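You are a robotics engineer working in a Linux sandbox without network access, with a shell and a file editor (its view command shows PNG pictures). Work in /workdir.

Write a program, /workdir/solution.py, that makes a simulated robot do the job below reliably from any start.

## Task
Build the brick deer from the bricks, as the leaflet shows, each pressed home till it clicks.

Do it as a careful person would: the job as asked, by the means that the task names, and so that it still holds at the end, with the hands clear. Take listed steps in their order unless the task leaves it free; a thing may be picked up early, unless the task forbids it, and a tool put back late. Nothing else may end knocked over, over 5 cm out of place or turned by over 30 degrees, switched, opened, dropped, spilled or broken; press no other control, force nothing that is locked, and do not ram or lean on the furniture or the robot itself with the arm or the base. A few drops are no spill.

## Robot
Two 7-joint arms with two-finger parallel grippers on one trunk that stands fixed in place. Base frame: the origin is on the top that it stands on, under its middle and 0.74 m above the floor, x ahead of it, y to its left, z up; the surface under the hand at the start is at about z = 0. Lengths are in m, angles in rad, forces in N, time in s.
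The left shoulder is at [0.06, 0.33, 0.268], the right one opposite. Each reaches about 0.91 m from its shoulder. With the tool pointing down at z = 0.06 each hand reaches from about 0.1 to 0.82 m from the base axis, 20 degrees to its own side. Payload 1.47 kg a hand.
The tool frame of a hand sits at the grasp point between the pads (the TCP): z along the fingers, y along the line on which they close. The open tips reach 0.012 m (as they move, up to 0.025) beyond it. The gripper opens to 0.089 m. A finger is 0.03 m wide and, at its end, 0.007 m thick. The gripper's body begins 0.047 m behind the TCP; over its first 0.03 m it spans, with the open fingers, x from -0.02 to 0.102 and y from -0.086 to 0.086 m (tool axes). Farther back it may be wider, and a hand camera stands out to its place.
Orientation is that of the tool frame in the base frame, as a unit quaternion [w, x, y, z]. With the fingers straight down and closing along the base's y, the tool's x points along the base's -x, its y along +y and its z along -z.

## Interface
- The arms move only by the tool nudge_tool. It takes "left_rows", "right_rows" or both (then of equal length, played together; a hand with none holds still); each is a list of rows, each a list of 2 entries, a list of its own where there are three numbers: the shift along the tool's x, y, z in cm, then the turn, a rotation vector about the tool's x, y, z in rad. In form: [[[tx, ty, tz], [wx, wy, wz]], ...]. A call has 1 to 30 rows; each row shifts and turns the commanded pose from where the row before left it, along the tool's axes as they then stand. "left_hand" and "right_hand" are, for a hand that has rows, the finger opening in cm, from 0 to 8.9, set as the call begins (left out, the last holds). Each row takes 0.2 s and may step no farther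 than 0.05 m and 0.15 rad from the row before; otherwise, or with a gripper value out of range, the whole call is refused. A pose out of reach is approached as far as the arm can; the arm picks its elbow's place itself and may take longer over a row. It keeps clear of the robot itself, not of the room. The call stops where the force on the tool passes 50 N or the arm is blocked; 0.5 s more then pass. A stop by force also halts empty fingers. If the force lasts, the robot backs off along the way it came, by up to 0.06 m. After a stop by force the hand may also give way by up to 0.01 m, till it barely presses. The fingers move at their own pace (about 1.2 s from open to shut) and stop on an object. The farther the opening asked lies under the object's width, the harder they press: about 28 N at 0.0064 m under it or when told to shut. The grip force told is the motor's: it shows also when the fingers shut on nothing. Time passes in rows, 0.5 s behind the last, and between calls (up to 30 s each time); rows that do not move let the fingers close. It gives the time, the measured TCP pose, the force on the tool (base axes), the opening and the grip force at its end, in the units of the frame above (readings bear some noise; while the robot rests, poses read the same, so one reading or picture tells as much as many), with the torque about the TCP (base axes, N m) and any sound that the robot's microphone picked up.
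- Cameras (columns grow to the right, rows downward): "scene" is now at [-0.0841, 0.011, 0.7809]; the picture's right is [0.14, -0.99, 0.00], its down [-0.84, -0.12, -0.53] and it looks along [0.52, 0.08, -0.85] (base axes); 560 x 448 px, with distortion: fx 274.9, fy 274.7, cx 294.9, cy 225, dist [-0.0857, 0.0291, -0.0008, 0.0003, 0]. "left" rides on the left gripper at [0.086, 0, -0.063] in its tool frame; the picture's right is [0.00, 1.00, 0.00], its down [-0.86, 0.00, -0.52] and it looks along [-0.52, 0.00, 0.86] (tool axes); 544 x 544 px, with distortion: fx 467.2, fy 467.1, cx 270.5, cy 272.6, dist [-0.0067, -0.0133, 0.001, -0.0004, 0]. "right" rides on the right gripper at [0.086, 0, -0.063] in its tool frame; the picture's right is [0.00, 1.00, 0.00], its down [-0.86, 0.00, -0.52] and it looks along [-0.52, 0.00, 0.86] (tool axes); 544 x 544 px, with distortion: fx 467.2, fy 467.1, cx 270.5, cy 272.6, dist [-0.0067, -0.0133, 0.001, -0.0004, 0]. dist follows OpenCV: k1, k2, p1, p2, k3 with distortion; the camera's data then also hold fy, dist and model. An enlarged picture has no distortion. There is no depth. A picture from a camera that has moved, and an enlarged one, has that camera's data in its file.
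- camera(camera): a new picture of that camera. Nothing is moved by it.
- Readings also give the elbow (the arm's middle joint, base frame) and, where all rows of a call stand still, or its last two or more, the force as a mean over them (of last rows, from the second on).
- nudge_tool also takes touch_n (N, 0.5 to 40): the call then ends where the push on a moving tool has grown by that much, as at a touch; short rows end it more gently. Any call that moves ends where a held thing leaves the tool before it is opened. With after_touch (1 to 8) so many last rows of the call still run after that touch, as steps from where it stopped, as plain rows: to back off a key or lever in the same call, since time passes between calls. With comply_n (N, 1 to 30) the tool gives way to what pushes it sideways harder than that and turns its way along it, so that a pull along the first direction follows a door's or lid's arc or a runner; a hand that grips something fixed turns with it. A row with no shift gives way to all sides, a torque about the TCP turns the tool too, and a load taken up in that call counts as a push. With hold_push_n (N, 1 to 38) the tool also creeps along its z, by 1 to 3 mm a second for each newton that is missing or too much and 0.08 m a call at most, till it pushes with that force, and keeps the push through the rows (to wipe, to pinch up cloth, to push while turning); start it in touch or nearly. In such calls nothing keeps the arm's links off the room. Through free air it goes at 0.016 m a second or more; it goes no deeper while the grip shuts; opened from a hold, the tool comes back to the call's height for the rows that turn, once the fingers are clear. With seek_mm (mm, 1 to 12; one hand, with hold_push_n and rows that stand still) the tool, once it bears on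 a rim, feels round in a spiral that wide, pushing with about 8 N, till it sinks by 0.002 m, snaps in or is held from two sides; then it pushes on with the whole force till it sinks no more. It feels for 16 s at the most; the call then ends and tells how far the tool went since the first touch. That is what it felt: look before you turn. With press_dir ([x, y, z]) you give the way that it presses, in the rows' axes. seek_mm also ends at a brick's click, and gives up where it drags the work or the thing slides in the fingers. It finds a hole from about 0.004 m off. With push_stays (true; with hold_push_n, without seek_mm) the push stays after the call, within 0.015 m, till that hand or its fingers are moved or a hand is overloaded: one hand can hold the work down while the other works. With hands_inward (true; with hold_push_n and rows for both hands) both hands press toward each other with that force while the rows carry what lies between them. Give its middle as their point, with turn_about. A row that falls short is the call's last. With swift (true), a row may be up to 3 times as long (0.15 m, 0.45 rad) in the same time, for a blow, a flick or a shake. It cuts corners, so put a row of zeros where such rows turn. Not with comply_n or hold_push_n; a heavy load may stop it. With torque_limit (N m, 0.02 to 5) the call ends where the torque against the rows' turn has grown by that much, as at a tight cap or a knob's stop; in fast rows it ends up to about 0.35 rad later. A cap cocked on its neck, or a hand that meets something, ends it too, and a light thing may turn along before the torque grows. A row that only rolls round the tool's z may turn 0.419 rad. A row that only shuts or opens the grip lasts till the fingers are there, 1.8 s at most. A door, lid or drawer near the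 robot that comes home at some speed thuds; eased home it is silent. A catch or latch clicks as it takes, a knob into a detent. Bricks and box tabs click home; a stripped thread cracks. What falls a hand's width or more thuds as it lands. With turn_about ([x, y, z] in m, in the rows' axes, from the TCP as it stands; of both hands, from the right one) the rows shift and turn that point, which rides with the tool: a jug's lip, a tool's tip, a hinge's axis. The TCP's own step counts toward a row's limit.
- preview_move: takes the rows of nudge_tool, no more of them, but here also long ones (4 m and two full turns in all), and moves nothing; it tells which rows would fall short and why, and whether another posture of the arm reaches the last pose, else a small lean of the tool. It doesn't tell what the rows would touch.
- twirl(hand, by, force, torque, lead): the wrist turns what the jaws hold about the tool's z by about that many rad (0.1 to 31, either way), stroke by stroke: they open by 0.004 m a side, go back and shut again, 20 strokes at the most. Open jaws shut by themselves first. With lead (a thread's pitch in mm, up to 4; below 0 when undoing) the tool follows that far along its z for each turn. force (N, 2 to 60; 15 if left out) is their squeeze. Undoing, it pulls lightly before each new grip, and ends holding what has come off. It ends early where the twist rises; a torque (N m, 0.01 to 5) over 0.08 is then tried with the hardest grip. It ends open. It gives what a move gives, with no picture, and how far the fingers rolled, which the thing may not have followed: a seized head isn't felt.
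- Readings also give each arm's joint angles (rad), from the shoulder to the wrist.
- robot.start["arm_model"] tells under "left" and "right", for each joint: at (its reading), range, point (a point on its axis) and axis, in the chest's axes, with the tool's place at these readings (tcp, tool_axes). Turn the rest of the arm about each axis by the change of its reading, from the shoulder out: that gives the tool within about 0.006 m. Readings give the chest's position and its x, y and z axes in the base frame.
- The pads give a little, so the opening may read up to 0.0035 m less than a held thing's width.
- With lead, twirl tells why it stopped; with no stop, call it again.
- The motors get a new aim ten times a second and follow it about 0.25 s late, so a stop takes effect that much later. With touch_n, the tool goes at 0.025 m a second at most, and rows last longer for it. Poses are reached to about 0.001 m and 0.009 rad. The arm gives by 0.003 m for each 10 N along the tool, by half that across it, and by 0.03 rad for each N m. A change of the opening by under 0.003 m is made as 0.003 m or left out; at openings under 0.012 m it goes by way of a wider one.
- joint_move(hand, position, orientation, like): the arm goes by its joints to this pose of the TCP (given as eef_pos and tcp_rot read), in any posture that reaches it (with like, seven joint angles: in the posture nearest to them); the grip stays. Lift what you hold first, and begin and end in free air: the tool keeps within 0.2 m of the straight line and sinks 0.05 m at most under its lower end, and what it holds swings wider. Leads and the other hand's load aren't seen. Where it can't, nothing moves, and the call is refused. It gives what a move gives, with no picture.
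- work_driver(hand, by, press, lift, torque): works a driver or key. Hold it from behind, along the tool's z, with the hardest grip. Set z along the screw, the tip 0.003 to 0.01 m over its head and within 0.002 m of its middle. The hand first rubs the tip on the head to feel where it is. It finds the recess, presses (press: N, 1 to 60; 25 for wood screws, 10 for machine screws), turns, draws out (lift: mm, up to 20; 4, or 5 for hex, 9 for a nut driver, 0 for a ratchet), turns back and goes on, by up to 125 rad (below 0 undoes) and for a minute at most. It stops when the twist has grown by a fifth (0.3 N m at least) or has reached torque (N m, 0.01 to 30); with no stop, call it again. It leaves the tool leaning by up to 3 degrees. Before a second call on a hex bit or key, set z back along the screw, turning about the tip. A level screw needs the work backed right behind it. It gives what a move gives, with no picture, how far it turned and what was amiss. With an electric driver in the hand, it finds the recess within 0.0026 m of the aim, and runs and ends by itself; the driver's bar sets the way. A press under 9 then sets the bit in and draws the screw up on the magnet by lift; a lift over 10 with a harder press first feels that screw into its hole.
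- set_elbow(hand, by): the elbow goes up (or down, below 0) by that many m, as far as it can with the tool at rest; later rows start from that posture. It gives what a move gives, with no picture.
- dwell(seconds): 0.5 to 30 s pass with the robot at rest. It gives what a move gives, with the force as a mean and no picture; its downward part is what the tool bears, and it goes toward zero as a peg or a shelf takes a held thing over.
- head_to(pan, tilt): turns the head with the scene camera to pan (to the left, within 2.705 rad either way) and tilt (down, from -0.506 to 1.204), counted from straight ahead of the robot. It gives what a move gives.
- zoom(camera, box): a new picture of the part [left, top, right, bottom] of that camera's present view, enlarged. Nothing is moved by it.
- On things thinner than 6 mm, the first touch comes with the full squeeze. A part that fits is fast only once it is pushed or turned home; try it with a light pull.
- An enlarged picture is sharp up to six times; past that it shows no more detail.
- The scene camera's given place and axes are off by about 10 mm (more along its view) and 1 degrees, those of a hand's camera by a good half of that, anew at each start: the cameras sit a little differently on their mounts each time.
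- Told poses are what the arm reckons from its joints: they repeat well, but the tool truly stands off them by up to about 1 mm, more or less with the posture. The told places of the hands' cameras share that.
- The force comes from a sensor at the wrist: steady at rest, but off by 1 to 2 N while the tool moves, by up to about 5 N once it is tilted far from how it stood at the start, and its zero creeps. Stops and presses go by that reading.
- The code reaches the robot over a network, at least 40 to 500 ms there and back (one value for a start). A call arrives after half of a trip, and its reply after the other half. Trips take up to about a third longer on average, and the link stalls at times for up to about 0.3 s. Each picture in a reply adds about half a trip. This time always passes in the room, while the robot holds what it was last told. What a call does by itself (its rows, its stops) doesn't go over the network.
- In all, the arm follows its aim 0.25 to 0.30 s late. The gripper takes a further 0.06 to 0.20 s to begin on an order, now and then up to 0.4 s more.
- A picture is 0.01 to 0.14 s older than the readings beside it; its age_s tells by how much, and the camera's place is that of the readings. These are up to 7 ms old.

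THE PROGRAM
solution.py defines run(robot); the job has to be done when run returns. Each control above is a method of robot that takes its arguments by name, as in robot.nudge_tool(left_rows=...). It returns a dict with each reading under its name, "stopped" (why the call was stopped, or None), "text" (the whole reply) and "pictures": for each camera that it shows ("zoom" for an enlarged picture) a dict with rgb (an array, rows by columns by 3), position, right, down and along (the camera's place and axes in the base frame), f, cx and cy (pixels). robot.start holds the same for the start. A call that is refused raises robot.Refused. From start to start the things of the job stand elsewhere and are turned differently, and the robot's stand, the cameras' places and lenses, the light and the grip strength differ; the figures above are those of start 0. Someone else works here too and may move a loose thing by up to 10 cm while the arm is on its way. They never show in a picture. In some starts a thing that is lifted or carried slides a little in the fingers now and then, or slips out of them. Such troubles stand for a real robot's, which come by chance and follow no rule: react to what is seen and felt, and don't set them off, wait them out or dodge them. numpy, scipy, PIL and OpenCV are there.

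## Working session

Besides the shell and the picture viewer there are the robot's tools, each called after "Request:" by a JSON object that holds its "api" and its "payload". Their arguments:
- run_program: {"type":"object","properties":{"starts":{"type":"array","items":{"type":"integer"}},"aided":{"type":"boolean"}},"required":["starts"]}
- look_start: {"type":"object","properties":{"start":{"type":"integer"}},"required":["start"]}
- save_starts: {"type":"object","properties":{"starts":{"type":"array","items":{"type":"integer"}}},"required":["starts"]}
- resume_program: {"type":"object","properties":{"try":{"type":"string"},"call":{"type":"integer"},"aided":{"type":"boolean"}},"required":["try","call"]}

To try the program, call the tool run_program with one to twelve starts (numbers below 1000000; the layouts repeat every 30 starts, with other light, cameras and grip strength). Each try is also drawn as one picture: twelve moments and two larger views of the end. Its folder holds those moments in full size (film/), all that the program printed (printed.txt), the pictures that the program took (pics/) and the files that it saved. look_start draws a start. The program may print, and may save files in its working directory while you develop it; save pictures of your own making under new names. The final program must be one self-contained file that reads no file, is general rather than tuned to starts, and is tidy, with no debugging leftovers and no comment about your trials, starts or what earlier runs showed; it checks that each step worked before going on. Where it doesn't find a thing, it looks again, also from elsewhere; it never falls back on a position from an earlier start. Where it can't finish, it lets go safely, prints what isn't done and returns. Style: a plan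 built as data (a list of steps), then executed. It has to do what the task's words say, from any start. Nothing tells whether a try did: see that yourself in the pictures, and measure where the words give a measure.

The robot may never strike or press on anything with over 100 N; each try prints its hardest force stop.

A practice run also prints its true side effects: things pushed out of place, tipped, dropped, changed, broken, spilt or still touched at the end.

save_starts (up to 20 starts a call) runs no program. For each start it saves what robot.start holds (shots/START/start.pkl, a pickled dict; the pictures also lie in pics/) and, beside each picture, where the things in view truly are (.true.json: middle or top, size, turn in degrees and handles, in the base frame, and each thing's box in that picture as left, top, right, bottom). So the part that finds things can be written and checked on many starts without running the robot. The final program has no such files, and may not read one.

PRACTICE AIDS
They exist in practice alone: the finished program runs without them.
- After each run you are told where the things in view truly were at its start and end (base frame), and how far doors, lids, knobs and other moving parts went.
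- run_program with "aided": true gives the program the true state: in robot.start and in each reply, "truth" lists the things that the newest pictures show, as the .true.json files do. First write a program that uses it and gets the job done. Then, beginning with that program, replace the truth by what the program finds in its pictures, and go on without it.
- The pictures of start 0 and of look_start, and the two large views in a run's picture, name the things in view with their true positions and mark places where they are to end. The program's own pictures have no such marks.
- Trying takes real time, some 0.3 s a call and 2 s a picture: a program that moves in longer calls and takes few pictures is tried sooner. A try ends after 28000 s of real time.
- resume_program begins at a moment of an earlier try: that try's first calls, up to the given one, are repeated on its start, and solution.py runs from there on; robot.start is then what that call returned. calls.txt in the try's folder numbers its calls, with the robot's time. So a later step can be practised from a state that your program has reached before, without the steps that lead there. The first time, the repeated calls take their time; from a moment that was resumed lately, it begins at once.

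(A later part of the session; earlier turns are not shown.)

```bash
cd /workdir && sed -n 198,250p src/40_arms.py; cat src/60_table.py src/65_lookout.py | head -c 29000
```

```text
Box = namedtuple("Box", "pose half margin")

ROOM_LOW, ROOM_HIGH = np.array((-0.36, -0.85, -1.0)), np.array((1.1, 0.85, 0.95))
TRAVEL_CLEARANCE = 0.008


def box_around(body, margin=0.001):
    return Box(body.pose @ pose(body.solid.middle), np.ptp(body.solid.hull, axis=0) / 2, margin)


# The head's post: a round foot, a bracket on it, and a pole that leans back up to the head.
FOOT = Body(Solid(0.054 * circle(12)[:, :2], 0.066, spacing=0.05), pose((0, 0, 0.033), (np.pi / 2, 0, 0)))
BRACKET = Body(block(0.19, 0.058, 0.022, spacing=0.03), pose((-0.016, 0, 0.089)))
POST_BOXES = [Box(np.eye(4), (0, 0, 0.045), 0.054), box_around(BRACKET, 0.003)]
POLE = np.vstack([(0, 0, 0.075, 0.036), np.linspace((0, 0, 0.107, 0.03), (-0.165, 0, 0.7, 0.03), 24), (-0.13, 0, 0.8, 0.14)])


def box_distance(box, points):
    beyond = np.abs(apply(inverse(box.pose), points)) - box.half
    return np.linalg.norm(np.maximum(beyond, 0), axis=-1) + np.minimum(beyond.max(-1), 0) - box.margin


class Space:
    """What one arm has to keep clear of, with a given opening and load; the wrist and hand stay before the fence."""

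    def __init__(self, arm, boxes, balls, fence, opening, held=None):
        self.arm, self.opening, self.held = arm, opening, held
        self.boxes, self.balls, self.fence = boxes, balls, fence

    def clearance(self, joints):
        """The least distance from anything, up to 5 cm, for each posture; that of the fingers counts fourfold."""
        centres, radii = self.arm.balls(joints, self.opening, self.held)
        trunk, outer = centres[:, TRUNK_BALLS], centres[:, OUTER_BALLS]
        own = np.linalg.norm(outer[:, :, None] - trunk[:, None], axis=3) - radii[OUTER_BALLS, None] - radii[TRUNK_BALLS]
        limits = [own.min((1, 2)) - 0.015, -(apply(inverse(self.fence), outer)[..., 0] + radii[OUTER_BALLS]).max(1)]
        limits += [0.1 * (self.arm.effort(joints, bump) - 0.3) for bump in self.arm.bumps]
        centres, radii = centres[:, 5:], radii[5:]
        fine = radii < 0.012
        room = np.minimum(centres - ROOM_LOW, ROOM_HIGH - centres).min(2)
        room = np.minimum(room, centres[..., 2] + np.where(fine, 0.01, -0.002)) - radii
        points, room = centres.reshape(-1, 3), np.minimum(room, 0.05).ravel()
        sizes = np.tile(radii + np.where(fine, 0, 0.004), len(joints))
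        for box in self.boxes:
            span = np.linalg.norm(box.half) + box.margin + 0.11
            near = np.flatnonzero(((points - box.pose[:3, 3]) ** 2).sum(1) < span ** 2)
            room[near] = np.minimum(room[near], box_distance(box, points[near]) - sizes[near])
        balls = self.balls[:, :3]
        apart = np.sqrt(np.maximum((points ** 2).sum(1)[:, None] + (balls ** 2).sum(1) - 2 * points @ balls.T, 0))
        room = np.minimum(room, (apart - self.balls[:, 3]).min(1) - sizes).reshape(len(joints), -1)
        return np.min(limits + [(room * np.where(fine, 4, 1)).min(1)], axis=0)

    def glide(self, joints, goals):
        """Follows straight moves of the tool: the postures at their ends and the least clearance on the way."""
# ---------------------------------------------------------------- what is known of the table

CELL = 0.02
TRAVEL_MARGIN, WALL_BERTH = 0.025, 0.04
CUP = block(0.08, 0.08, 0.1, spacing=0.05)
Loose = namedtuple("Loose", "kind pose distance")


def body_of(brick):
    return Body(KINDS[brick.kind].solid, brick.pose)


def middle_of(brick):
    return apply(brick.pose, KINDS[brick.kind].solid.middle)


class Table:
    """Where things are, and how much each cell of the table's top is worth a look."""

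    def __init__(self, rig, leaflet, wall, cups):
        self.rig, self.leaflet, self.cups = rig, leaflet, cups
        beside = min(-apply(inverse(wall), arm.shoulder)[0] for arm in rig.arms)
        self.wall = wall @ pose((max(0.135 - beside, 0), 0, 0))
        self.base, self.over_work = None, False
        rig.table = self  #dev
        self.built, self.loose, self.fallen = [], [], set()
        cells = apply(wall, list(itertools.product(np.arange(-0.81, 0, CELL), np.arange(-0.57, 0.58, CELL), [0])))
        reach = np.min([np.linalg.norm((cells - arm.shoulder)[:, :2], axis=1) for arm in rig.arms], axis=0)
        free = np.min([box_distance(box_around(body), cells) for body in self.furniture()], axis=0)
        self.cells = cells[self.covers(cells) & (free > 0.01) & (reach > 0.09) & (reach < 0.95) & (cells[:, 0] > -0.1)]
        self.interest = np.full(len(self.cells), 0.3)
        self.patience = np.ones(len(self.cells))

    def covers(self, points):
        """Which of these points lie on the part of the table where bricks can be."""
        local = apply(inverse(self.wall), points)
        return (local[..., 0] < -0.03) & (local[..., 0] > -0.82) & (np.abs(local[..., 1]) < 0.58)

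    def near(self, point, radius):
        return np.linalg.norm(self.cells[:, :2] - point[:2], axis=1) < radius

    def heed(self, point, radius, worth):
        """Makes the cells about a point more worth a look."""
        self.interest[self.near(point, radius)] += worth

    def at_base(self, point):
        """Whether a brick with its middle here may lie on the base plate or lean on it."""
        return (np.abs(apply(inverse(self.base), point)[:2]) < BASE.high[:2] + 0.035).all()

    def placings(self, point, yaws):
        """The solids and poses that a brick seen about here, with edges in these directions, may have."""
        frames = [flat(point[0], point[1], yaw + quarter * np.pi / 2) for quarter in range(4) for yaw in yaws]
        result = [(solid, frame) for solid, symmetry in SHAPES.items() for frame in frames[:len(frames) // symmetry]]
        for kind in filter(self.steps_for, sorted(self.fallen)):
            lying = [rest for yaw in yaws for rest in lying_poses(kind, point, yaw)]
            lying += [raised(rest, BASE_TOP) for rest in lying if self.at_base(point)]
            result += [(KINDS[kind].solid, rest) for rest in lying if not lies_flat(rest)]
        return result

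    def work(self):
        """The base plate and what stands on it, in the plate's frame."""
        return [Body(BASE, np.eye(4))] + self.built

    def standing(self):
        return [] if self.base is None else moved(self.base, self.work())

    def ledges(self):
        """For each height at which built bricks have free studs, the tops of these studs."""
        tops = np.vstack([apply(body.pose, body.solid.studs) for body in self.work()]) + (0, 0, STUD_HEIGHT)
        free = np.all([box_distance(box_around(body, 0), tops + (0, 0, 0.001)) > 0 for body in self.work()], axis=0)
        levels = np.round(tops[:, 2] / PLATE) * free
        return [apply(self.base, tops[levels == level]) for level in np.unique(levels[levels > 2])]

    def furniture(self):
        """The leaflet, the cups and the post, for what they hide from a camera."""
        return [Body(LEAFLET, self.leaflet), FOOT, BRACKET] + [Body(CUP, cup) for cup in self.cups]

    def links(self, arm, joints):
        """Balls that cover what a hand's camera can see of the robot, apart from its own fingers."""
        partner = self.rig.other(arm)
        return np.vstack([POLE, arm.cover(joints, 0.012)[:18], partner.cover(partner.joints, 0.012)])

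    def steps_for(self, kind):
        """The steps that are still to be done with this kind of brick."""
        return [step for step in PLAN[len(self.built):] if step.kind == kind]

    def known(self, kind):
        return [brick for brick in self.loose if brick.kind == kind]

    def wants(self, kind):
        """Whether a brick of this kind has to be looked for; if one has fallen, all of them have to be known."""
        return len(self.known(kind)) < (len(self.steps_for(kind)) if kind in self.fallen else 1)

    def forget(self, brick):
        self.loose = [known for known in self.loose if known is not brick]

    @contextmanager
    def lacking(self, brick):
        """Takes a loose brick as gone, for planning what comes after it is picked up."""
        loose = self.loose
        self.forget(brick)
        try:
            yield
        finally:
            self.loose = loose

    def mistrust(self, brick, radius, worth=1.0):
        """Forgets a loose brick, to look for it anew about where it seemed to be."""
        self.forget(brick)
        self.heed(middle_of(brick), radius, worth)

    def doubt(self, kind):
        """After a search in vain: the brick may have fallen over, or have been taken for something else."""
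        self.fallen.add(kind)
        self.interest[self.patience < 0.2] += 0.2
        self.patience[:] = 1
        for brick in [brick for brick in self.loose if len(self.known(brick.kind)) > len(self.steps_for(brick.kind))]:
            self.mistrust(brick, 0.03)

    def space(self, arm, opening, held=None, margin=0.001, without=None, other=None):
        """What an arm must keep clear of; the other arm is taken as parked unless its posture is given."""
        boxes = POST_BOXES + [Box(self.leaflet @ SHEET @ pose((0.06, 0, 0.1485)), (0.06, 0.21, 0.1485), 0.015),
                              Box(self.wall @ pose((0.5, 0, 0.5)), (0.5, 2, 1), 0.0)]
        boxes += [box_around(Body(CUP, cup), 0.02) for cup in self.cups]
        boxes += [box_around(body, margin) for body in self.standing()]
        if margin >= TRAVEL_MARGIN:
            boxes.append(Box(np.eye(4), (2, 2, 0.02), margin))
            boxes += [box_around(body_of(brick), 0.01) for brick in self.loose if middle_of(brick)[2] > 0.018]
        else:
            boxes += [box_around(body_of(brick), margin) for brick in self.loose if brick is not without]
        partner = self.rig.other(arm)
        cover = partner.cover(partner.parked() if other is None else other, 0.012)
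        fence = self.wall @ pose((-WALL_BERTH * (margin >= TRAVEL_MARGIN), 0, 0))
        return Space(arm, boxes, np.vstack([POLE, cover]), fence, opening, held)
# ---------------------------------------------------------------- moving about and looking

VIEW_YAWS = np.arange(8) * np.pi / 4
PLUMB = 0.54
LYING_BASE = (0.004, 0.004, 0.0004, 0.002, 0.002, 0.03)
SEARCH_VIEWS, VIEWS_BEFORE_HINTS = 16, 5


def travel(table, arm, joints):
    """Takes an arm to a posture through free air, after parking the other one."""
    partner = table.rig.other(arm)
    legs = [(arm, joints)]
    if np.abs(partner.joints - partner.parked()).max() > 0.4:
        legs.insert(0, (partner, partner.parked()))
    for mover, goal in legs:
        space = table.space(mover, mover.opening, mover.held, TRAVEL_MARGIN, other=table.rig.other(mover).joints)
        for attempt in range(6):
            start, route = mover.joints, space.route(mover.joints, goal, attempt)
            if route is not None and all(table.rig.swing(mover, posture) for posture in route):
                mover.trail = [start] + route
                break
        else:
            mover.shunned.append(goal)
            raise Setback(f"there is no clear way for the {mover.name} arm")
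        log("  travel", mover.name, len(route), np.abs(mover.joints - goal).max().round(2), space.clearance(np.array([mover.joints, goal])))  #dev


def scene_view(rig):
    """The scene camera's picture, with its colour cast removed and the robot blocked out."""
    picture = rig.picture("scene")
    plain = View(picture)
    ahead = (np.abs(plain.ground(plain.pixels())[..., :2] - (0.3, 0)) < (0.15, 0.2)).all(-1)
    view = View(picture, tint=table_tint(plain, ahead))
    view.blocked = view.mask(balls=np.vstack([POLE] + [arm.cover(arm.joints, 0.015) for arm in rig.arms]))
    return view


def look_over_room(rig):
    """Raises both arms out of the scene camera's way, and finds the leaflet, the wall and the cup."""
    for arm in rig.arms:
        rig.swing(arm, arm.parked())
    view = scene_view(rig)
    leaflet, score = find_leaflet(view)
    for pan in (0.0, -0.6, 0.6):
        if score < 0.9:
            rig.move("head_to", pan=pan, tilt=1.0)
            view = scene_view(rig)
            leaflet, score = find_leaflet(view)
    log("leaflet", p6(leaflet), score)  #dev
    if score < 0.7:
        raise Setback("the leaflet is not to be seen")
    wall = find_wall(view, leaflet)
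    local = apply(inverse(wall), view.ground(view.pixels()))
    top = (local[..., 0] < 0.15) & (local[..., 0] > -0.85) & (np.abs(local[..., 1]) < 0.85) & ~view.blocked
    return Table(rig, leaflet, wall, find_cups(view, top & ~grown(view.mask([Body(LEAFLET, leaflet)]), 6))), view


def sharpness(distances):
    """How well bricks are told apart from these distances, from 0 to 1."""
    return np.interp(distances, (0.2, 0.45, 0.6, 0.8), (0.98, 0.9, 0.5, 0.0))


class Lookout:
    """Looks for things and keeps what is known of the table up to date."""

    def __init__(self, rig, table):
        self.rig, self.table = rig, table

    def look(self, arm, box=None):
        view = self.rig.look(arm, box)
        bodies = fingers(arm.tool, arm.opening) + self.table.furniture()
        view.blocked = grown(view.mask(bodies, self.table.links(arm, arm.joints)), 5)
        if arm.held is not None:
            view.blocked |= grown(view.mask(moved(arm.tool, [arm.held])), 20)
        return view

    def open_top(self, view):
        return self.table.covers(view.ground(view.pixels())) & ~view.blocked

    def vantage(self, arms, aims, distances, points, weights, leans=(PLUMB, 0.2), avoid=()):
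        """Moves one of the arms to where its camera sees most of the weighted points; gives that arm."""
        options = []
        for arm in arms:
            goals = np.array([arm.facing(*way) for way in itertools.product(aims, distances, VIEW_YAWS, leans)])
            goals = goals[np.linalg.norm(arm.wrists(goals), axis=1) < WRIST_REACH - 0.02]
            hidden = arm.camera(np.eye(4)).mask(fingers(np.eye(4), arm.opening) + [arm.held] * bool(arm.held))

            def worth(tool, arm=arm, hidden=hidden):
                camera = arm.camera(tool)
                pixels = camera.project(points)
                columns, rows = np.clip(pixels, 0, camera.shape - 1).astype(int).T
                shown = camera.shows(pixels, 35) & ~hidden[rows, columns]
                novelty = min([gap(tool, used)[1] / 2 for used in avoid] + [1]) + 0.05
                return weights * shown * sharpness(np.linalg.norm(points - camera.eye, axis=1)) * novelty

            goals = goals[np.argsort([-worth(goal).sum() for goal in goals])[:90]]
            joints, which = arm.postures(goals, (0.0, 0.5, -0.5))
            if not len(which):
                continue
            free = self.table.space(arm, arm.opening, arm.held, TRAVEL_MARGIN).clearance(joints) > 0.02
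            free &= ~arm.contorted(joints)
            handicaps = np.exp(-0.04 * arm.effort(arm.joints, joints) - 0.15 * arm.strain(joints)) * free
            for goal in np.unique(which[free])[:40]:
                best = np.argmax(handicaps * (which == goal))
                camera = arm.camera(goals[goal])
                blocked = hidden_by(self.table.furniture() + self.table.standing(), camera.eye, points)
                blocked |= camera.meets(self.table.links(arm, joints[best])[:-len(hand_balls(0)) - len(LINK_BALLS)],
                                        points - camera.eye)
                options.append((worth(goals[goal])[~blocked].sum() * handicaps[best], arm, joints[best]))
        for gain, arm, joints in sorted(options, key=lambda option: -option[0])[:1]:
            if gain > 0:
                travel(self.table, arm, joints)
                return arm
        raise Setback("there is no place to look from")

    def take_hints(self, view):
        """Makes the cells worth a look where the scene camera shows something unknown, and those that it cannot see."""
        table = self.table
        known = table.furniture() + table.standing() + [body_of(brick) for brick in table.loose]
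        allowed = self.open_top(view) & ~grown(view.mask(known), 3)
        pixels = view.project(table.cells)
        marked = sample(np.float32(grown(sharp_edges(view) & allowed, 3)), pixels)
        shown = sample(np.float32(allowed), pixels) > 0.5
        table.interest = np.where(shown, 0.03 + 2 * marked, np.maximum(table.interest, 0.1))

    def green_misfit(self, view, base):
        """The area (cm2) in which the view's green and the base's pose disagree; green that is covered counts less."""
        scale = view.scale(base[:3, 3])
        margin = 0.004 * scale + 0.008 * view.f
        plate = view.mask([Body(BASE, base)])
        judged = self.open_top(view) & ~grown(view.mask(moved(base, self.table.built)), margin)
        judged &= ~view.mask([Body(LEAFLET, self.table.leaflet @ pose((-0.025, y, 0))) for y in (-0.025, 0.025)])
        green = cv2.morphologyEx(np.uint8(view.greenness() > 0.07), cv2.MORPH_OPEN, np.ones((3, 3))) > 0
        covered = ~grown(~plate, margin) & ~grown(green, margin)
        wrong = (green & ~grown(plate, margin)) + (0.1 if self.table.fallen else 0.2) * covered
        return wrong[judged].sum() / (0.01 * scale) ** 2

    def fit_base(self, view, freedom=LYING_BASE, depths=(0.0,)):
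        """Finds the base, with what stands on it, in a view that shows all of it; gives the fit or None.

        depths: how much farther than the camera's place suggests the base may seem to be.
        """
        table = self.table
        rough = find_base(view, self.open_top(view))
        if rough is None or not rough[1]:
            return None
        turns = [rough[0], rough[0] @ flat(0, 0, np.pi)]
        turns = turns if len(table.built) % 2 or len(table.built) > 5 else [nearest(turns, table.base)]
        guesses = [pose(depth * unit(turn[:3, 3] - view.eye)) @ turn for turn in turns for depth in depths]
        level = freedom[:3] + (0.0001, 0.0001, 0.03)
        found = max((fit(view, table.work(), guess, level, 0.005) for guess in guesses), key=merit)
        for _ in range(2):
            found = fit(view, table.work(), found.pose, freedom, 0.001)
        log("  base fit", p6(found.pose), round(found.support, 2), round(self.green_misfit(view, found.pose), 1))  #dev
        return found if found.support > 0.35 and self.green_misfit(view, found.pose) < 4 else None

    def face_base(self, arms, avoid=()):
        corners = apply(self.table.base, BASE.corners * (1.15, 1.25, 0) + (0, 0, 0.011))
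        return self.vantage(arms, [self.table.base[:3, 3]], (0.27, 0.33, 0.42, 0.52), corners, 1.0, (0.0, 0.9), avoid)

    def faces(self, arm, body):
        """Whether a hand's camera has a brick of the work before it."""
        camera = arm.camera(arm.tool)
        corners = apply(body.pose, body.solid.corners)
        covered = hidden_by(fingers(arm.tool, arm.opening), camera.eye, corners)
        return (camera.shows(camera.project(corners)) & ~covered).mean() > 0.4 and gap(camera.pose, body.pose)[0] < 0.3

    def face_brick(self, body, avoid):
        middle = apply(body.pose, body.solid.middle)
        about = middle + 1.4 * (apply(body.pose, body.solid.corners) - middle)
        return self.vantage(self.rig.arms, [middle], (0.2, 0.27), about, 1.0, (0.0, 0.9), avoid)

    def park(self):
        for arm in self.rig.arms:
            if np.abs(arm.joints - arm.parked()).max() > 0.4:
                travel(self.table, arm, arm.parked())

    def spot_base(self, view=None):
        """Takes the base's rough pose from the scene camera."""
        table = self.table
        self.park()
        for pan in (None, 0.0, -0.6, 0.6):
            if pan is not None:
                self.rig.move("head_to", pan=pan, tilt=1.0)
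            view = view if view and pan is None else scene_view(self.rig)
            found = find_base(view, self.open_top(view) & ~grown(view.mask(table.furniture()), 3))
            if found is not None:
                turns = [found[0], found[0] @ flat(0, 0, np.pi)]
                table.base = turns[0] if table.base is None else nearest(turns, table.base)
                self.take_hints(view)
                return
        raise Setback("the base plate is not to be seen")

    def calibrate(self, arm):
        """Finds how the hand's camera sits and what its colour cast is, from three views of the base."""
        sightings, tools = [], []
        for _ in range(8):
            self.face_base([arm], tools[-2:])
            tools.append(arm.tool)
            if len(tools) == 1:
                view = self.look(arm)
                arm.tint = table_tint(view, self.open_top(view))
            view = self.look(arm)
            found = self.fit_base(view, (0.005, 0.005, 0.008, 0.02, 0.02, 0.03), np.linspace(-0.036, 0.036, 13))
            if found is None:
                self.spot_base()
                continue
            sightings = sightings[-2:] + [(view.told, inverse(view.pose) @ found.pose)]
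            self.table.base = levelled(found.pose)
            if len(sightings) == 3:
                correction, base, misfit = mount_correction(sightings, self.table.base)
                log("calibrated", arm.name, p6(correction), p6(base), round(misfit, 1), arm.tint)  #dev
                if misfit < 4:
                    arm.correction, self.table.base = correction, base
                    return
        raise Setback(f"the {arm.name} hand's camera could not be calibrated")

    def study_leaflet(self):
        """Looks at the leaflet from near by, to keep clear of it by a small margin."""
        table = self.table
        border = on_sheet(list(itertools.product((-0.225, 0, 0.225), (-0.01, 0.15, 0.31))))
        border = apply(table.leaflet, border - (0.04, 0, 0) + (0, 0, 0.02))
        arm = self.vantage(self.rig.arms, [border.mean(0)], (0.45, 0.52, 0.6), border, 1.0, (-0.3, 0.0, PLUMB, 1.0))
        view = self.rig.look(arm)
        view.blocked = grown(view.mask(fingers(arm.tool, arm.opening), table.links(arm, arm.joints)), 5)
        leaflet, score = settle_leaflet(view, table.leaflet, 0.08)
        log("leaflet", p6(leaflet), score)  #dev
        if score > 0.3:
            table.leaflet = leaflet

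    def locate_base(self):
        """Finds the base again after it was moved."""
        for _ in range(3):
            found = self.fit_base(self.look(self.face_base(self.rig.arms)))
            if found is not None:
                self.table.base = levelled(found.pose)
                return
            self.spot_base()
        raise Setback("the base plate could not be found again")

    def refit(self, view, brick):
        """Fits a brick's shape again near where it was; gives the brick, or None if it is not there."""
        covers = self.table.standing() + [body_of(other) for other in self.table.loose if other is not brick]
        found = fit_lying(view, KINDS[brick.kind].solid, brick.pose, 0.004, covers)
        return Loose(brick.kind, found.pose, np.linalg.norm(found.pose[:3, 3] - view.eye)) if convincing(found) else None

    def recheck(self, view, brick, bare):
        """Like refit, but the colour has to be right too."""
        seen = self.refit(view, brick)
        background = seen and table_colour(view, view.mask([body_of(seen)]), bare)
        if background is None or KINDS[brick.kind].colour not in colours_of(view, body_of(seen), background):
            return None
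        return seen

    def bare_top(self, view):
        """The pixels that look onto the table beside the work."""
        margin = 0.003 * view.scale(self.table.base[:3, 3]) + 2
        return self.open_top(view) & ~grown(view.mask(self.table.standing()), margin)

    def survey(self, arm):
        """Takes a picture and notes the loose bricks in it; gives the view."""
        table = self.table
        view = self.look(arm)
        misfit = self.green_misfit(view, table.base)
        if misfit > 4:
            log("  green misfit", misfit)  #dev
            raise BaseMoved("the base plate is not where it was")
        bare = self.bare_top(view)
        found, left = find_bricks(view, table, bare, off_green(view, table) & bool(table.fallen))
        allowed = self.open_top(view) & ~view.mask(table.standing()[1:])
        fresh = [Loose(kind, seen.pose, np.linalg.norm(seen.pose[:3, 3] - view.eye)) for kind, seen in found]
        for blob in left:
            view.puzzling[blob[:, 1], blob[:, 0]] = True
        pixels = view.project(table.cells)
        distances = np.linalg.norm(table.cells - view.eye, axis=1)
        shown = sample(np.float32(~grown(~allowed, 4)), pixels) > 0.5
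        doubtful = sample(np.float32(grown(view.puzzling, 8)), pixels) > 0.5
        table.interest *= 1 - sharpness(distances) * np.where(shown, 1, 0.15 * view.shows(pixels))
        table.interest[doubtful] = np.maximum(table.interest, table.patience)[doubtful]
        table.patience[doubtful & shown] *= 0.4
        kept = [self.reconcile(view, allowed, bare, brick, fresh) for brick in table.loose]
        table.loose = [brick for brick in kept if brick is not None] + fresh
        log("  survey", arm.name, len(found), len(left), "known", len(table.loose), "green", round(misfit, 1))  #dev
        return view

    def reconcile(self, view, allowed, bare, brick, fresh):
        """What is to be kept of a known brick after a new view; removes poorer sightings of it from fresh."""
        middle = middle_of(brick)
        distance = np.linalg.norm(middle - view.eye)
        poorer = distance > max(0.3, 1.3 * brick.distance)
        for i, other in enumerate(fresh):
            if np.linalg.norm(middle_of(other) - middle) < 0.018:
                if poorer:
                    del fresh[i]
                return brick if poorer else None
        pixels = np.round(view.project(apply(brick.pose, KINDS[brick.kind].solid.corners))).astype(int)
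        inside = view.mask([body_of(brick)])
        if not view.shows(pixels).all() or allowed[inside].mean() < 0.7:
            return brick
        if view.puzzling[inside].mean() > 0.15:
            return brick if distance > 0.3 else self.recheck(view, brick, bare)
        again = self.recheck(view, brick, bare)
        if again is None:
            log("  gone", brick.kind, p6(brick.pose))  #dev
            self.table.heed(middle, 0.13, 0.5)
        return again

    def search_work(self, kind):
        """Looks from two sides whether a fallen brick has stayed on top of the work."""
        table, tools = self.table, []
        tops = np.vstack(table.ledges()) + (0, 0, 0.003)
        about = (tops[:, None] + (0.025 * circle(4) + (0, 0, BRICK))).reshape(-1, 3)
        for _ in range(2):
            arm = self.vantage(self.rig.arms, [tops.mean(0)], (0.22, 0.28), np.vstack([tops, about]), 1.0, avoid=tools)
            tools.append(arm.tool)
            view = self.survey(arm)
            frame = find_perched(view, table, kind) if table.wants(kind) else None
            brick = None if frame is None else self.recheck(view, Loose(kind, frame, 0.25), self.bare_top(view))
            table.loose += [brick] * (brick is not None)
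            if not table.wants(kind):
                return

    def search(self, kind):
        """Looks about for bricks of this kind; for one that has fallen, on the work too, and from nearer."""
        table = self.table
        fallen, tools = kind in table.fallen, []
        for count in range(SEARCH_VIEWS):
            if table.wants(kind) and fallen and table.built and count == (0 if table.over_work else SEARCH_VIEWS // 2):
                table.over_work = False
                self.search_work(kind)
            if not table.wants(kind):
                return
            if count == VIEWS_BEFORE_HINTS:
                self.park()
                self.take_hints(scene_view(self.rig))
            aims = table.cells[CHANCE.choice(len(table.cells), 10, p=table.interest / table.interest.sum())]
            distances = (0.23,) if fallen and count % 2 == 0 else (0.25, 0.42)
            tops = table.cells + (0, 0, 0.011)
            arm = self.vantage(self.rig.arms, aims, distances, tops, table.interest, avoid=tools[3:][-3:])
            tools.append(arm.tool)
            self.survey(arm)
        if not table.known(kind):
            table.doubt(kind)
            raise Setback(f"no {kind} is to be found")
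```

```bash
cd /workdir && cat src/80_builder.py
```

```text
# ---------------------------------------------------------------- seeing a held brick and its seat

CLOSE_UP = (80, 120, 460, 500)
TILTED = (0.002, 0.001, 0.003, 0.003, 0.06, 0.02)


def slid_poses(view, arm, covers):
    """The likeliest poses for a held brick that may have slid and turned between the fingers."""
    best = []
    for depth, tilt in itertools.product(np.arange(-0.003, 0.013, 0.003), np.arange(-0.32, 0.33, 0.08)):
        middle = arm.tool @ pose((0, 0, depth), (0, tilt, 0))
        lines = outline(view, [arm.held], middle, covers)
        if len(lines.points) > 24:
            frames = flat_grid(middle, np.linspace(-0.018, 0.018, 73), np.linspace(-0.0015, 0.0015, 5), [0])
            scores = edge_scores(view, frames, lines.points[::2], lines.tangents[::2])
            best.append((scores.max(), frames[scores.argmax()]))
    return [frame for _, frame in sorted(best, key=lambda pair: -pair[0])[:5]]


def see_held(view, arm, thorough):
    """The held brick as the view shows it, in the tool's frame; a tilt too slight to be sure of is left out."""
    covers = fingers(arm.tool, arm.opening)
    found = fit(view, [arm.held], arm.tool, TILTED, 0.002, covers)
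    if thorough or found.support < 0.42:
        others = [fit(view, [arm.held], frame, TILTED, NEAR_EDGE, covers) for frame in slid_poses(view, arm, covers)]
        found = max([found] + [other for other in others if clearly_better(other, found)], key=merit)
    change = inverse(arm.tool) @ found.pose
    log("  held", p6(change), round(found.support, 2))  #dev
    if found.support < 0.3:
        raise Setback("the brick is not to be made out in the hand")
    corners = apply(arm.held.pose, arm.held.solid.corners)
    if abs(turn_of(change)[1]) * np.ptp(corners[:, 0]) < 0.001:
        shift = apply(change, corners.mean(0)) - corners.mean(0)
        change = inverse(arm.tool) @ fit(view, [arm.held], arm.tool @ pose(shift), LEVEL, NEAR_EDGE, covers).pose
    return Body(arm.held.solid, change @ arm.held.pose)


def level_move(planned, seen):
    """The move over the table that takes a brick from where it was expected to where it is seen.

    None if what is seen is something else, or lies on another face.
    """
    if seen.kind != planned.kind or np.linalg.norm(middle_of(seen) - middle_of(planned)) > 0.012:
        return None
    change = nearest(alike(seen.kind, seen.pose), planned.pose) @ inverse(planned.pose)
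    turn = flat(0, 0, yaw_of(change))
    shift = middle_of(seen) - apply(turn, middle_of(planned))
    slack = 1 if lies_flat(planned.pose) else 2
    if gap(turn, change)[1] > 0.15 * slack or abs(shift[2]) > 0.004 * slack or abs(yaw_of(change)) > 0.5:
        return None
    return pose(shift * (1, 1, 0)) @ turn


def see_work(view, arm, table, step, reach):
    """Fits the bricks about a step's seat, and corrects the base's pose by them; gives the fit."""
    seat = seat_of(step)
    upper = [body for body in moved(inverse(seat), table.work()) if body.pose[2, 3] + body.solid.high[2] > -0.022]
    covers = fingers(arm.tool, arm.opening) + (moved(arm.tool, [arm.held]) if arm.held else [])
    found = fit(view, upper, table.base @ seat, LEVEL, reach, covers)
    log("  seat", p6(inverse(table.base @ seat) @ found.pose)[[0, 1, 2, 5]], round(found.support, 2))  #dev
    if found.support < 0.35:
        raise BaseMoved("the work is not where it was")
    table.base = found.pose @ inverse(seat)
    return found


# ---------------------------------------------------------------- building

GUARD = 5
SIGHTING_HEIGHT = 0.009
LAST_HEIGHT = 0.0054
MOUTH_HEIGHT = 0.00375
JAM_HEIGHT = 0.0024
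CLICK_HEIGHT = 0.0016
# The first go is set off on purpose: resting on top of the studs tells the seat's height exactly.
OFFSETS = [(0, 0.0025, 0), (0, 0, 0), (0, 0, 0), (0.0007, 0, 0), (-0.0007, 0, 0), (0, 0.0007, 0), (0, -0.0007, 0)]
LIGHT_PUSH, GRIP_LIMIT, FINGERTIP_LIMIT = 5, 23, 42
TRIES = 16


class Builder:
    """Takes bricks and presses them home.

    kind: that of the brick in the hand; face: the one to lay it on, or None while the grip is good for pressing.
    """

    def __init__(self, rig, table, lookout):
        self.rig, self.table, self.lookout = rig, table, lookout
        self.planner = Planner(rig, table)
        self.base_lost = False
        self.kind = self.face = self.descent = None
        self.clicked = self.firmed = False
        self.doubts = self.balks = 0

    def holder(self):
        return next((arm for arm in self.rig.arms if arm.held is not None), None)

    def creep(self, arm, goal):
        """Moves the tool in a straight line, ready to stop at a touch."""
        self.descent = self.descent or (arm, arm.tool)
        if self.rig.glide(arm, goal, step=0.02, touch_n=GUARD)["stopped"]:
            log("  creep stopped", arm.force, p6(inverse(goal) @ arm.tool))  #dev
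            raise Setback(f"the {arm.name} hand was stopped on its way down")

    def rise(self):
        """Takes the hand that has crept down among the bricks straight up, and back to where it came from."""
        (arm, hover), self.descent = self.descent, None
        height = (hover @ pose((0, 0, HOVER)) - arm.tool)[2, 3]
        if height > 0.001:
            self.rig.glide(arm, raised(arm.tool, height), step=0.012, rest=0)
        self.rig.glide(arm, hover, rest=0)

    def check_way(self, arm, space, goals):
        joints = arm.joints[None]
        for goal in goals:
            joints, room = space.glide(joints, goal[None])
            if room[0] < 0.001:
                raise Setback("the way down is not clear")

    def holds(self, arm):
        return arm.opening > 0.5 * width_of(arm.held)

    def check_hold(self, arm):
        if not self.holds(arm):
            raise Setback(f"the brick is not in the {arm.name} hand")

    def close_in(self, take):
        """Brings the open hand down round a loose brick, looking at it on the way; gives the brick and the tool's goal."""
        table, arm, planned = self.table, take.arm, take.brick
        self.lookout.survey(arm)
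        brick = next((brick for brick in table.loose if level_move(planned, brick) is not None), None)
        if brick is None:
            raise Setback(f"the {planned.kind} is not where it was")
        goal = level_move(planned, brick) @ take.approach.goal
        self.check_way(arm, table.space(arm, take.opening, without=brick), [just_over(goal), goal])
        self.creep(arm, just_over(goal))
        view = self.lookout.look(arm, CLOSE_UP if take.grip.face is None else None)
        seen = self.lookout.refit(view, brick) or (None if lies_flat(brick.pose) else brick)
        move = seen and level_move(planned, seen)
        if move is None:
            table.mistrust(brick, 0.13, 0.6)
            raise Setback(f"the {planned.kind} is not where it was")
        log("  moved by", p6(inverse(goal) @ move @ take.approach.goal)[[0, 1, 5]], "from survey", p6(inverse(planned.pose) @ move @ planned.pose)[[0, 1, 5]])  #dev
        goal = move @ take.approach.goal
        if gap(arm.tool, just_over(goal))[0] > 0.002:
            self.creep(arm, just_over(goal))
        self.creep(arm, goal)
        return brick, goal

    def take(self, take):
        """Grips a loose brick and lifts it."""
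        rig, table, arm = self.rig, self.table, take.arm
        log(" take", take.brick.kind, arm.name, p6(take.brick.pose), lying_face(take.brick), "to", take.grip.face, "lean", laying_lean(take.approach.goal, BOTTOM)[0].round(2), round(take.grip.width, 3), round(take.approach.cost, 2))  #dev
        rig.set_fingers(arm, take.opening)
        travel(table, arm, take.approach.joints)
        brick, goal = self.close_in(take)
        rig.set_fingers(arm, 0.0)
        table.forget(brick)
        off = inverse(goal) @ arm.tool
        log("  gripped", arm.opening, p6(off), arm.force)  #dev
        grip = take.grip.tool @ pose(off[:3, 3] * (1, 0, 1), turn_of(off) * (0, 1, 0))
        arm.held = Body(KINDS[brick.kind].solid, inverse(grip))
        self.kind, self.face, self.balks = brick.kind, take.grip.face, 0
        if abs(arm.opening - take.grip.width) > 0.0045:
            self.face = self.face or BOTTOM
        self.check_hold(arm)
        self.rise()
        self.check_hold(arm)

    def home(self, arm, step):
        """The tool's pose with the held brick in its seat."""
        seat = nearest(alike(step.kind, self.table.base @ seat_of(step)), arm.tool @ arm.held.pose)
        return seat @ inverse(arm.held.pose)

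    def sight(self, arm, step, height=None):
        """Looks at the held brick and its seat together; gives the tool's pose with the brick in its seat.

        A picture is unsure along the line of sight only; the brick's height over its seat, if known, settles that.
        """
        self.check_hold(arm)
        view = self.rig.look(arm, CLOSE_UP)
        arm.held = see_held(view, arm, False)
        found = see_work(view, arm, self.table, step, 0.004)
        if height is not None:
            ray = apply(found.pose, np.average(found.outline.points, 0, found.agrees)) - view.eye
            error = (arm.tool - self.home(arm, step))[2, 3] - height
            log("  settle", (1000 * error).round(2), (ray @ arm.tool[:3, :3] / ray[2]).round(2))  #dev
            self.table.base = pose(ray * error / ray[2]) @ self.table.base
        return self.home(arm, step)

    def line_up(self, arm, step):
        """Brings the held brick to a little over its studs; gives the tool's pose with the brick in its seat."""
        home = self.home(arm, step)
        for _ in range(4):
            self.creep(arm, raised(home, SIGHTING_HEIGHT))
            before, home = home, self.sight(arm, step)
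            if gap(before, home)[0] < 0.002 and gap(before, home)[1] < 0.02:
                return home
        raise Setback("the brick does not keep still over its seat")

    def steady(self, arm, goal):
        """Brings the held brick to a near place more exactly than one move does; the tool keeps its tilt."""
        for count, gain in enumerate((0.8, 0.7, 0.6, 0.6)):
            shift = ((goal - arm.tool) @ arm.held.pose)[:3, 3]
            turn = turn_of(goal @ inverse(arm.tool)) * (0, 0, 1)
            log("  at", (1000 * shift).round(2), np.degrees(turn[2]).round(2))  #dev
            if count and np.linalg.norm(shift[:2]) + abs(turn[2]) * arm.held.solid.size[0] / 2 < 0.00055:
                break
            self.rig.shift(arm, shift * (gain, gain, 0.9), turn * gain)

    def touch(self, arm, zero):
        """Comes straight down until the tool bears on something."""
        start = arm.tool
        for _ in range(12):
            if (arm.force - zero)[2] > 1.5:
                return
            self.rig.shift(arm, (start - arm.tool)[:3, 3] * (0.5, 0.5, 0) - (0, 0, 0.0011))
        raise Setback(f"there is nothing under the {arm.name} hand")

    def ease(self, arm, lead, lift=0.0):
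        """Takes back the push that has built up since the arm had this lead."""
        change = lead - arm.lead()
        self.rig.shift(arm, change[:3] + (0, 0, lift), change[3:])

    def press(self, arm, zero, allowed):
        """Presses harder and harder, without pushing sideways, until the force is what allowed() gives."""
        start = arm.tool
        for _ in range(24):
            load, limit = arm.force - zero, allowed()
            log("   press", load, p6(inverse(start) @ arm.tool), limit)  #dev
            if load[2] > limit - 1 or (start - arm.tool)[2, 3] > 0.006:
                break
            self.rig.bear(arm, start[:3, 3], (-load[0], -load[1], min(6, 2 + limit - load[2])))
        self.table.base = pose((arm.tool - start)[:3, 3] * (1, 1, 0)) @ self.table.base

    def seat(self, arm, step):
        """Feels the held brick onto its studs and presses it down; tells whether it clicked home.

        A brick that rests on the studs, or jams just after it has entered, is lifted and set on anew.
        """
        rig = self.rig
        home = self.line_up(arm, step)
        zero, top, clicks, jams = arm.force, -np.inf, rig.sounds["click"], 0

        def height():
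            return arm.tool[2, 3] - top + STUD_HEIGHT

        def allowed():
            nonlocal clicks
            if height() > CLICK_HEIGHT:
                clicks = rig.sounds["click"]
            if rig.sounds["click"] > clicks:
                return 0
            return LIGHT_PUSH if height() > MOUTH_HEIGHT else min(GRIP_LIMIT, 1 + 4.5 * step.studs)

        for offset in OFFSETS:
            self.steady(arm, raised(home, LAST_HEIGHT) @ pose(offset))
            lead = arm.lead()
            self.touch(arm, zero)
            log("  touch", (1000 * (arm.tool - home)[2, 3]).round(2), p6(inverse(home) @ arm.tool)[:2], arm.force - zero)  #dev
            if height() < STUD_HEIGHT + 0.0005:
                self.press(arm, zero, allowed)
            jams += height() < MOUTH_HEIGHT
            if height() < JAM_HEIGHT or jams > 2:
                self.ease(arm, lead)
                log("   ease", arm.force - zero, (1000 * height()).round(2), rig.sounds["click"] > clicks)  #dev
                return rig.sounds["click"] > clicks
            top = max(top, arm.tool[2, 3])
            home = self.sight(arm, step, height())
            log("   JAM", (1000 * height()).round(2)) if height() < MOUTH_HEIGHT else 0  #dev
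            self.ease(arm, lead, LAST_HEIGHT - height())
        raise Setback("the brick does not go onto its studs")

    def put(self, arm, step, way):
        """Carries the held brick to its seat, presses it on and lets go."""
        table = self.table
        travel(table, arm, way.joints)
        self.check_hold(arm)
        self.face = BOTTOM
        arm.held = see_held(self.rig.look(arm, CLOSE_UP), arm, True)
        self.face = None
        see_work(self.lookout.survey(arm), arm, table, step, 0.007)
        opening = arm.opening + SNUG
        self.check_way(arm, table.space(arm, opening), [self.home(arm, step)])
        self.face = BOTTOM
        self.clicked, self.firmed = self.seat(arm, step), False
        self.rig.set_fingers(arm, opening)
        arm.held = None
        table.built.append(Body(KINDS[step.kind].solid, seat_of(step)))
        self.rise()

    def firm(self, step, spot, limit, opening=0.0):
        """Presses with the fingertips on the studs over a spot of the base plate; gives what was heard."""
        rig, table, before = self.rig, self.table, self.rig.sounds.copy()
        over = np.add(spot, (0, 0, STUD_HEIGHT + finger_reach(opening) + 0.006))
        goals = [table.base @ downward(over, yaw) for yaw in VIEW_YAWS[::4 if opening else 2]]
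        options = [(way.cost + gap(arm.tool, table.base)[0], arm, way) for arm in rig.arms
                   for way in approaches(table.space(arm, opening), goals) if way]
        if not options:
            raise Setback(f"no hand can press on the {step.name}")
        _, arm, way = min(options, key=lambda option: option[0])
        tool = inverse(table.base) @ way.goal
        rig.set_fingers(arm, opening)
        travel(table, arm, way.joints)
        see_work(self.lookout.survey(arm), arm, table, step, 0.007)
        self.creep(arm, table.base @ tool)
        zero, lead = arm.force, arm.lead()
        self.touch(arm, zero)
        self.press(arm, zero, lambda: limit)
        self.ease(arm, lead, 0.002)
        self.rise()
        return rig.sounds - before

    def mislay(self, kind, point):
        """Notes that a brick has got away about here."""
        table = self.table
        table.fallen.add(kind)
        table.heed(point, 0.08, 1)
        table.heed(point, 0.2, 0.5)
        table.over_work = table.at_base(point)

    def confirm(self, step):
        """Presses the last brick home if it has not clicked yet, and checks by sight that it sits in its seat."""
        table = self.table
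        if not (self.clicked or self.firmed):
            top = apply(seat_of(step), KINDS[step.kind].solid.studs.mean(0))
            self.clicked = self.firm(step, top, min(FINGERTIP_LIMIT, 6 * step.studs))["click"] > 0
            self.firmed = True
            self.doubts += not self.clicked
        arm, tools = min(self.rig.arms, key=lambda arm: gap(arm.tool, table.base)[0]), []
        for least in (0.45, 0.45, 0.33 if self.clicked else 0.45):
            if tools or not self.lookout.faces(arm, table.standing()[-1]):
                arm = self.lookout.face_brick(table.standing()[-1], tools)
            tools.append(arm.tool)
            found = see_work(self.lookout.survey(arm), arm, table, step, 0.005)
            table.base = levelled(table.base)
            own = found.agrees[found.outline.owner == found.outline.owner.max()]
            log("  confirm", len(own), own.mean().round(2))  #dev
            if own.mean() > least:
                return True
        self.mislay(step.kind, (table.base @ table.built.pop().pose)[:3, 3])
        raise Setback("the brick is not in its seat")

    def balk(self, brick):
        """Gives up the spot for a brick, as something seems to lie there; but not spot after spot."""
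        self.balks += 1
        if self.balks < 3:
            self.table.heed(middle_of(brick), 0.04, 1)
            raise Setback(f"something lies where the {brick.kind} was to be laid")

    def lay_down(self, arm):
        """Sets the held brick down on the table, if it can be done where it can then be taken with a better grip."""
        rig, table = self.rig, self.table
        layings = self.planner.layings(arm, self.kind, arm.held, self.face or BOTTOM)
        if not layings:
            raise Setback(f"there is no place to lay the {self.kind}")
        way, brick = self.planner.helpful(layings) or layings[0]
        log(" lay", p6(brick.pose), self.face, laying_lean(way.goal, BOTTOM)[0].round(2))  #dev
        travel(table, arm, way.joints)
        self.check_hold(arm)
        view = self.lookout.survey(arm)
        if view.puzzling[grown(view.mask([body_of(brick)]), 20)].any():
            self.balk(brick)
        self.check_way(arm, table.space(arm, arm.opening + ROOMY, arm.held), [just_over(way.goal), raised(way.goal, 0.003)])
        self.creep(arm, just_over(way.goal))
        rig.glide(arm, raised(way.goal, -0.001), step=0.002, touch_n=2)
        self.check_hold(arm)
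        log("  laid", p6(inverse(way.goal) @ arm.tool), arm.force)  #dev
        if (arm.tool - way.goal)[2, 3] > 0.006:
            self.balk(brick)
        rig.set_fingers(arm, arm.opening + ROOMY)
        arm.held = None
        table.loose.append(brick)
        self.rise()

    def recover(self):
        """Notes a lost brick, lifts the hands out of tight places, and finds the base again if it was lost."""
        rig, table = self.rig, self.table
        for arm in rig.arms:
            if arm.held is not None and not self.holds(arm):
                log("  LOST at", p6(arm.tool), arm.opening)  #dev
                self.mislay(self.kind, (arm.tool @ arm.held.pose)[:3, 3])
                arm.held = None
                rig.set_fingers(arm, arm.opening + SNUG)
        if self.descent is not None:
            self.rise()
        if self.base_lost:
            self.lookout.locate_base()
            self.base_lost = False
        if table.base is not None:
            table.base = levelled(table.base)

    def advance(self, step):
        """Has one go at a step; a brick that is not gripped right for its seat is laid down to be taken anew."""
        if self.holder() is None:
            self.lookout.search(step.kind)
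            self.take(self.planner.choose(step))
        arm = self.holder()
        way = None if self.face else self.planner.seating(arm, step, inverse(arm.held.pose), arm.opening)
        if way is None:
            self.lay_down(arm)
        else:
            self.put(arm, step, way)

    def build(self, step):
        """Takes a step of the plan further; tells whether it is done."""
        if len(self.table.built) == PLAN.index(step):
            self.advance(step)
        return len(self.table.built) > PLAN.index(step) and self.confirm(step)

    def secure(self, firming):
        """Presses on the finished deer if a joint is in doubt; tells whether all has stayed together."""
        if not self.doubts + self.rig.sounds["pop"]:
            return True
        spot = (firming.x * PITCH, firming.y * PITCH, firming.level * PLATE)
        return not self.firm(firming.step, spot, firming.force, firming.opening)["pop"]

    def leave(self):
        """Lays down what is still held and takes the hands away."""
        if self.holder() is not None:
            self.lay_down(self.holder())
        self.lookout.park()

    def persist(self, job):
        """Has goes at a job, recovering from setbacks, until one ends without telling False; tells whether one did."""
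        setbacks = 0
        for _ in range(job.tries):
            log("STEP", job.name, "call", self.rig.calls)  #dev
            for arm in self.rig.arms:
                arm.unrest = 0.4 * max(setbacks - 1, 0)
            try:
                self.recover()
                if job.action(*job.arguments) is not False:
                    return True
            except Setback as setback:
                log("SETBACK", setback)  #dev
                print(f"{job.name}: {setback}")
                self.base_lost |= isinstance(setback, BaseMoved)
                setbacks += 1
        return False


# ---------------------------------------------------------------- the whole job

Job = namedtuple("Job", "name tries action arguments")


def jobs_for(builder, first_view):
    lookout = builder.lookout
    return ([Job("finding the base plate", 3, lookout.spot_base, [first_view])]
            + [Job(f"calibrating the {arm.name} camera", 3, lookout.calibrate, [arm]) for arm in builder.rig.arms]
            + [Job("looking at the leaflet", 3, lookout.study_leaflet, [])]
            + [Job(step.name, TRIES, builder.build, [step]) for step in PLAN]
            + [Job(f"firming the {firming.step.name}", 3, builder.secure, [firming]) for firming in FIRMINGS])


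def run(robot):
    rig = Rig(robot)
    try:
        table, view = look_over_room(rig)
    except Setback as setback:
        print(f"Nothing is built: {setback}")
        return
    builder = Builder(rig, table, Lookout(rig, table))
    jobs = jobs_for(builder, view)
    while jobs and builder.persist(jobs[0]):
        jobs.pop(0)
    builder.base_lost = False
    leaving = Job("taking the hands away", 4, builder.leave, [])
    if not builder.persist(leaving):
        jobs.append(leaving)
    print("Not done: " + ", ".join(job.name for job in jobs) if jobs else "The deer is built.")
```

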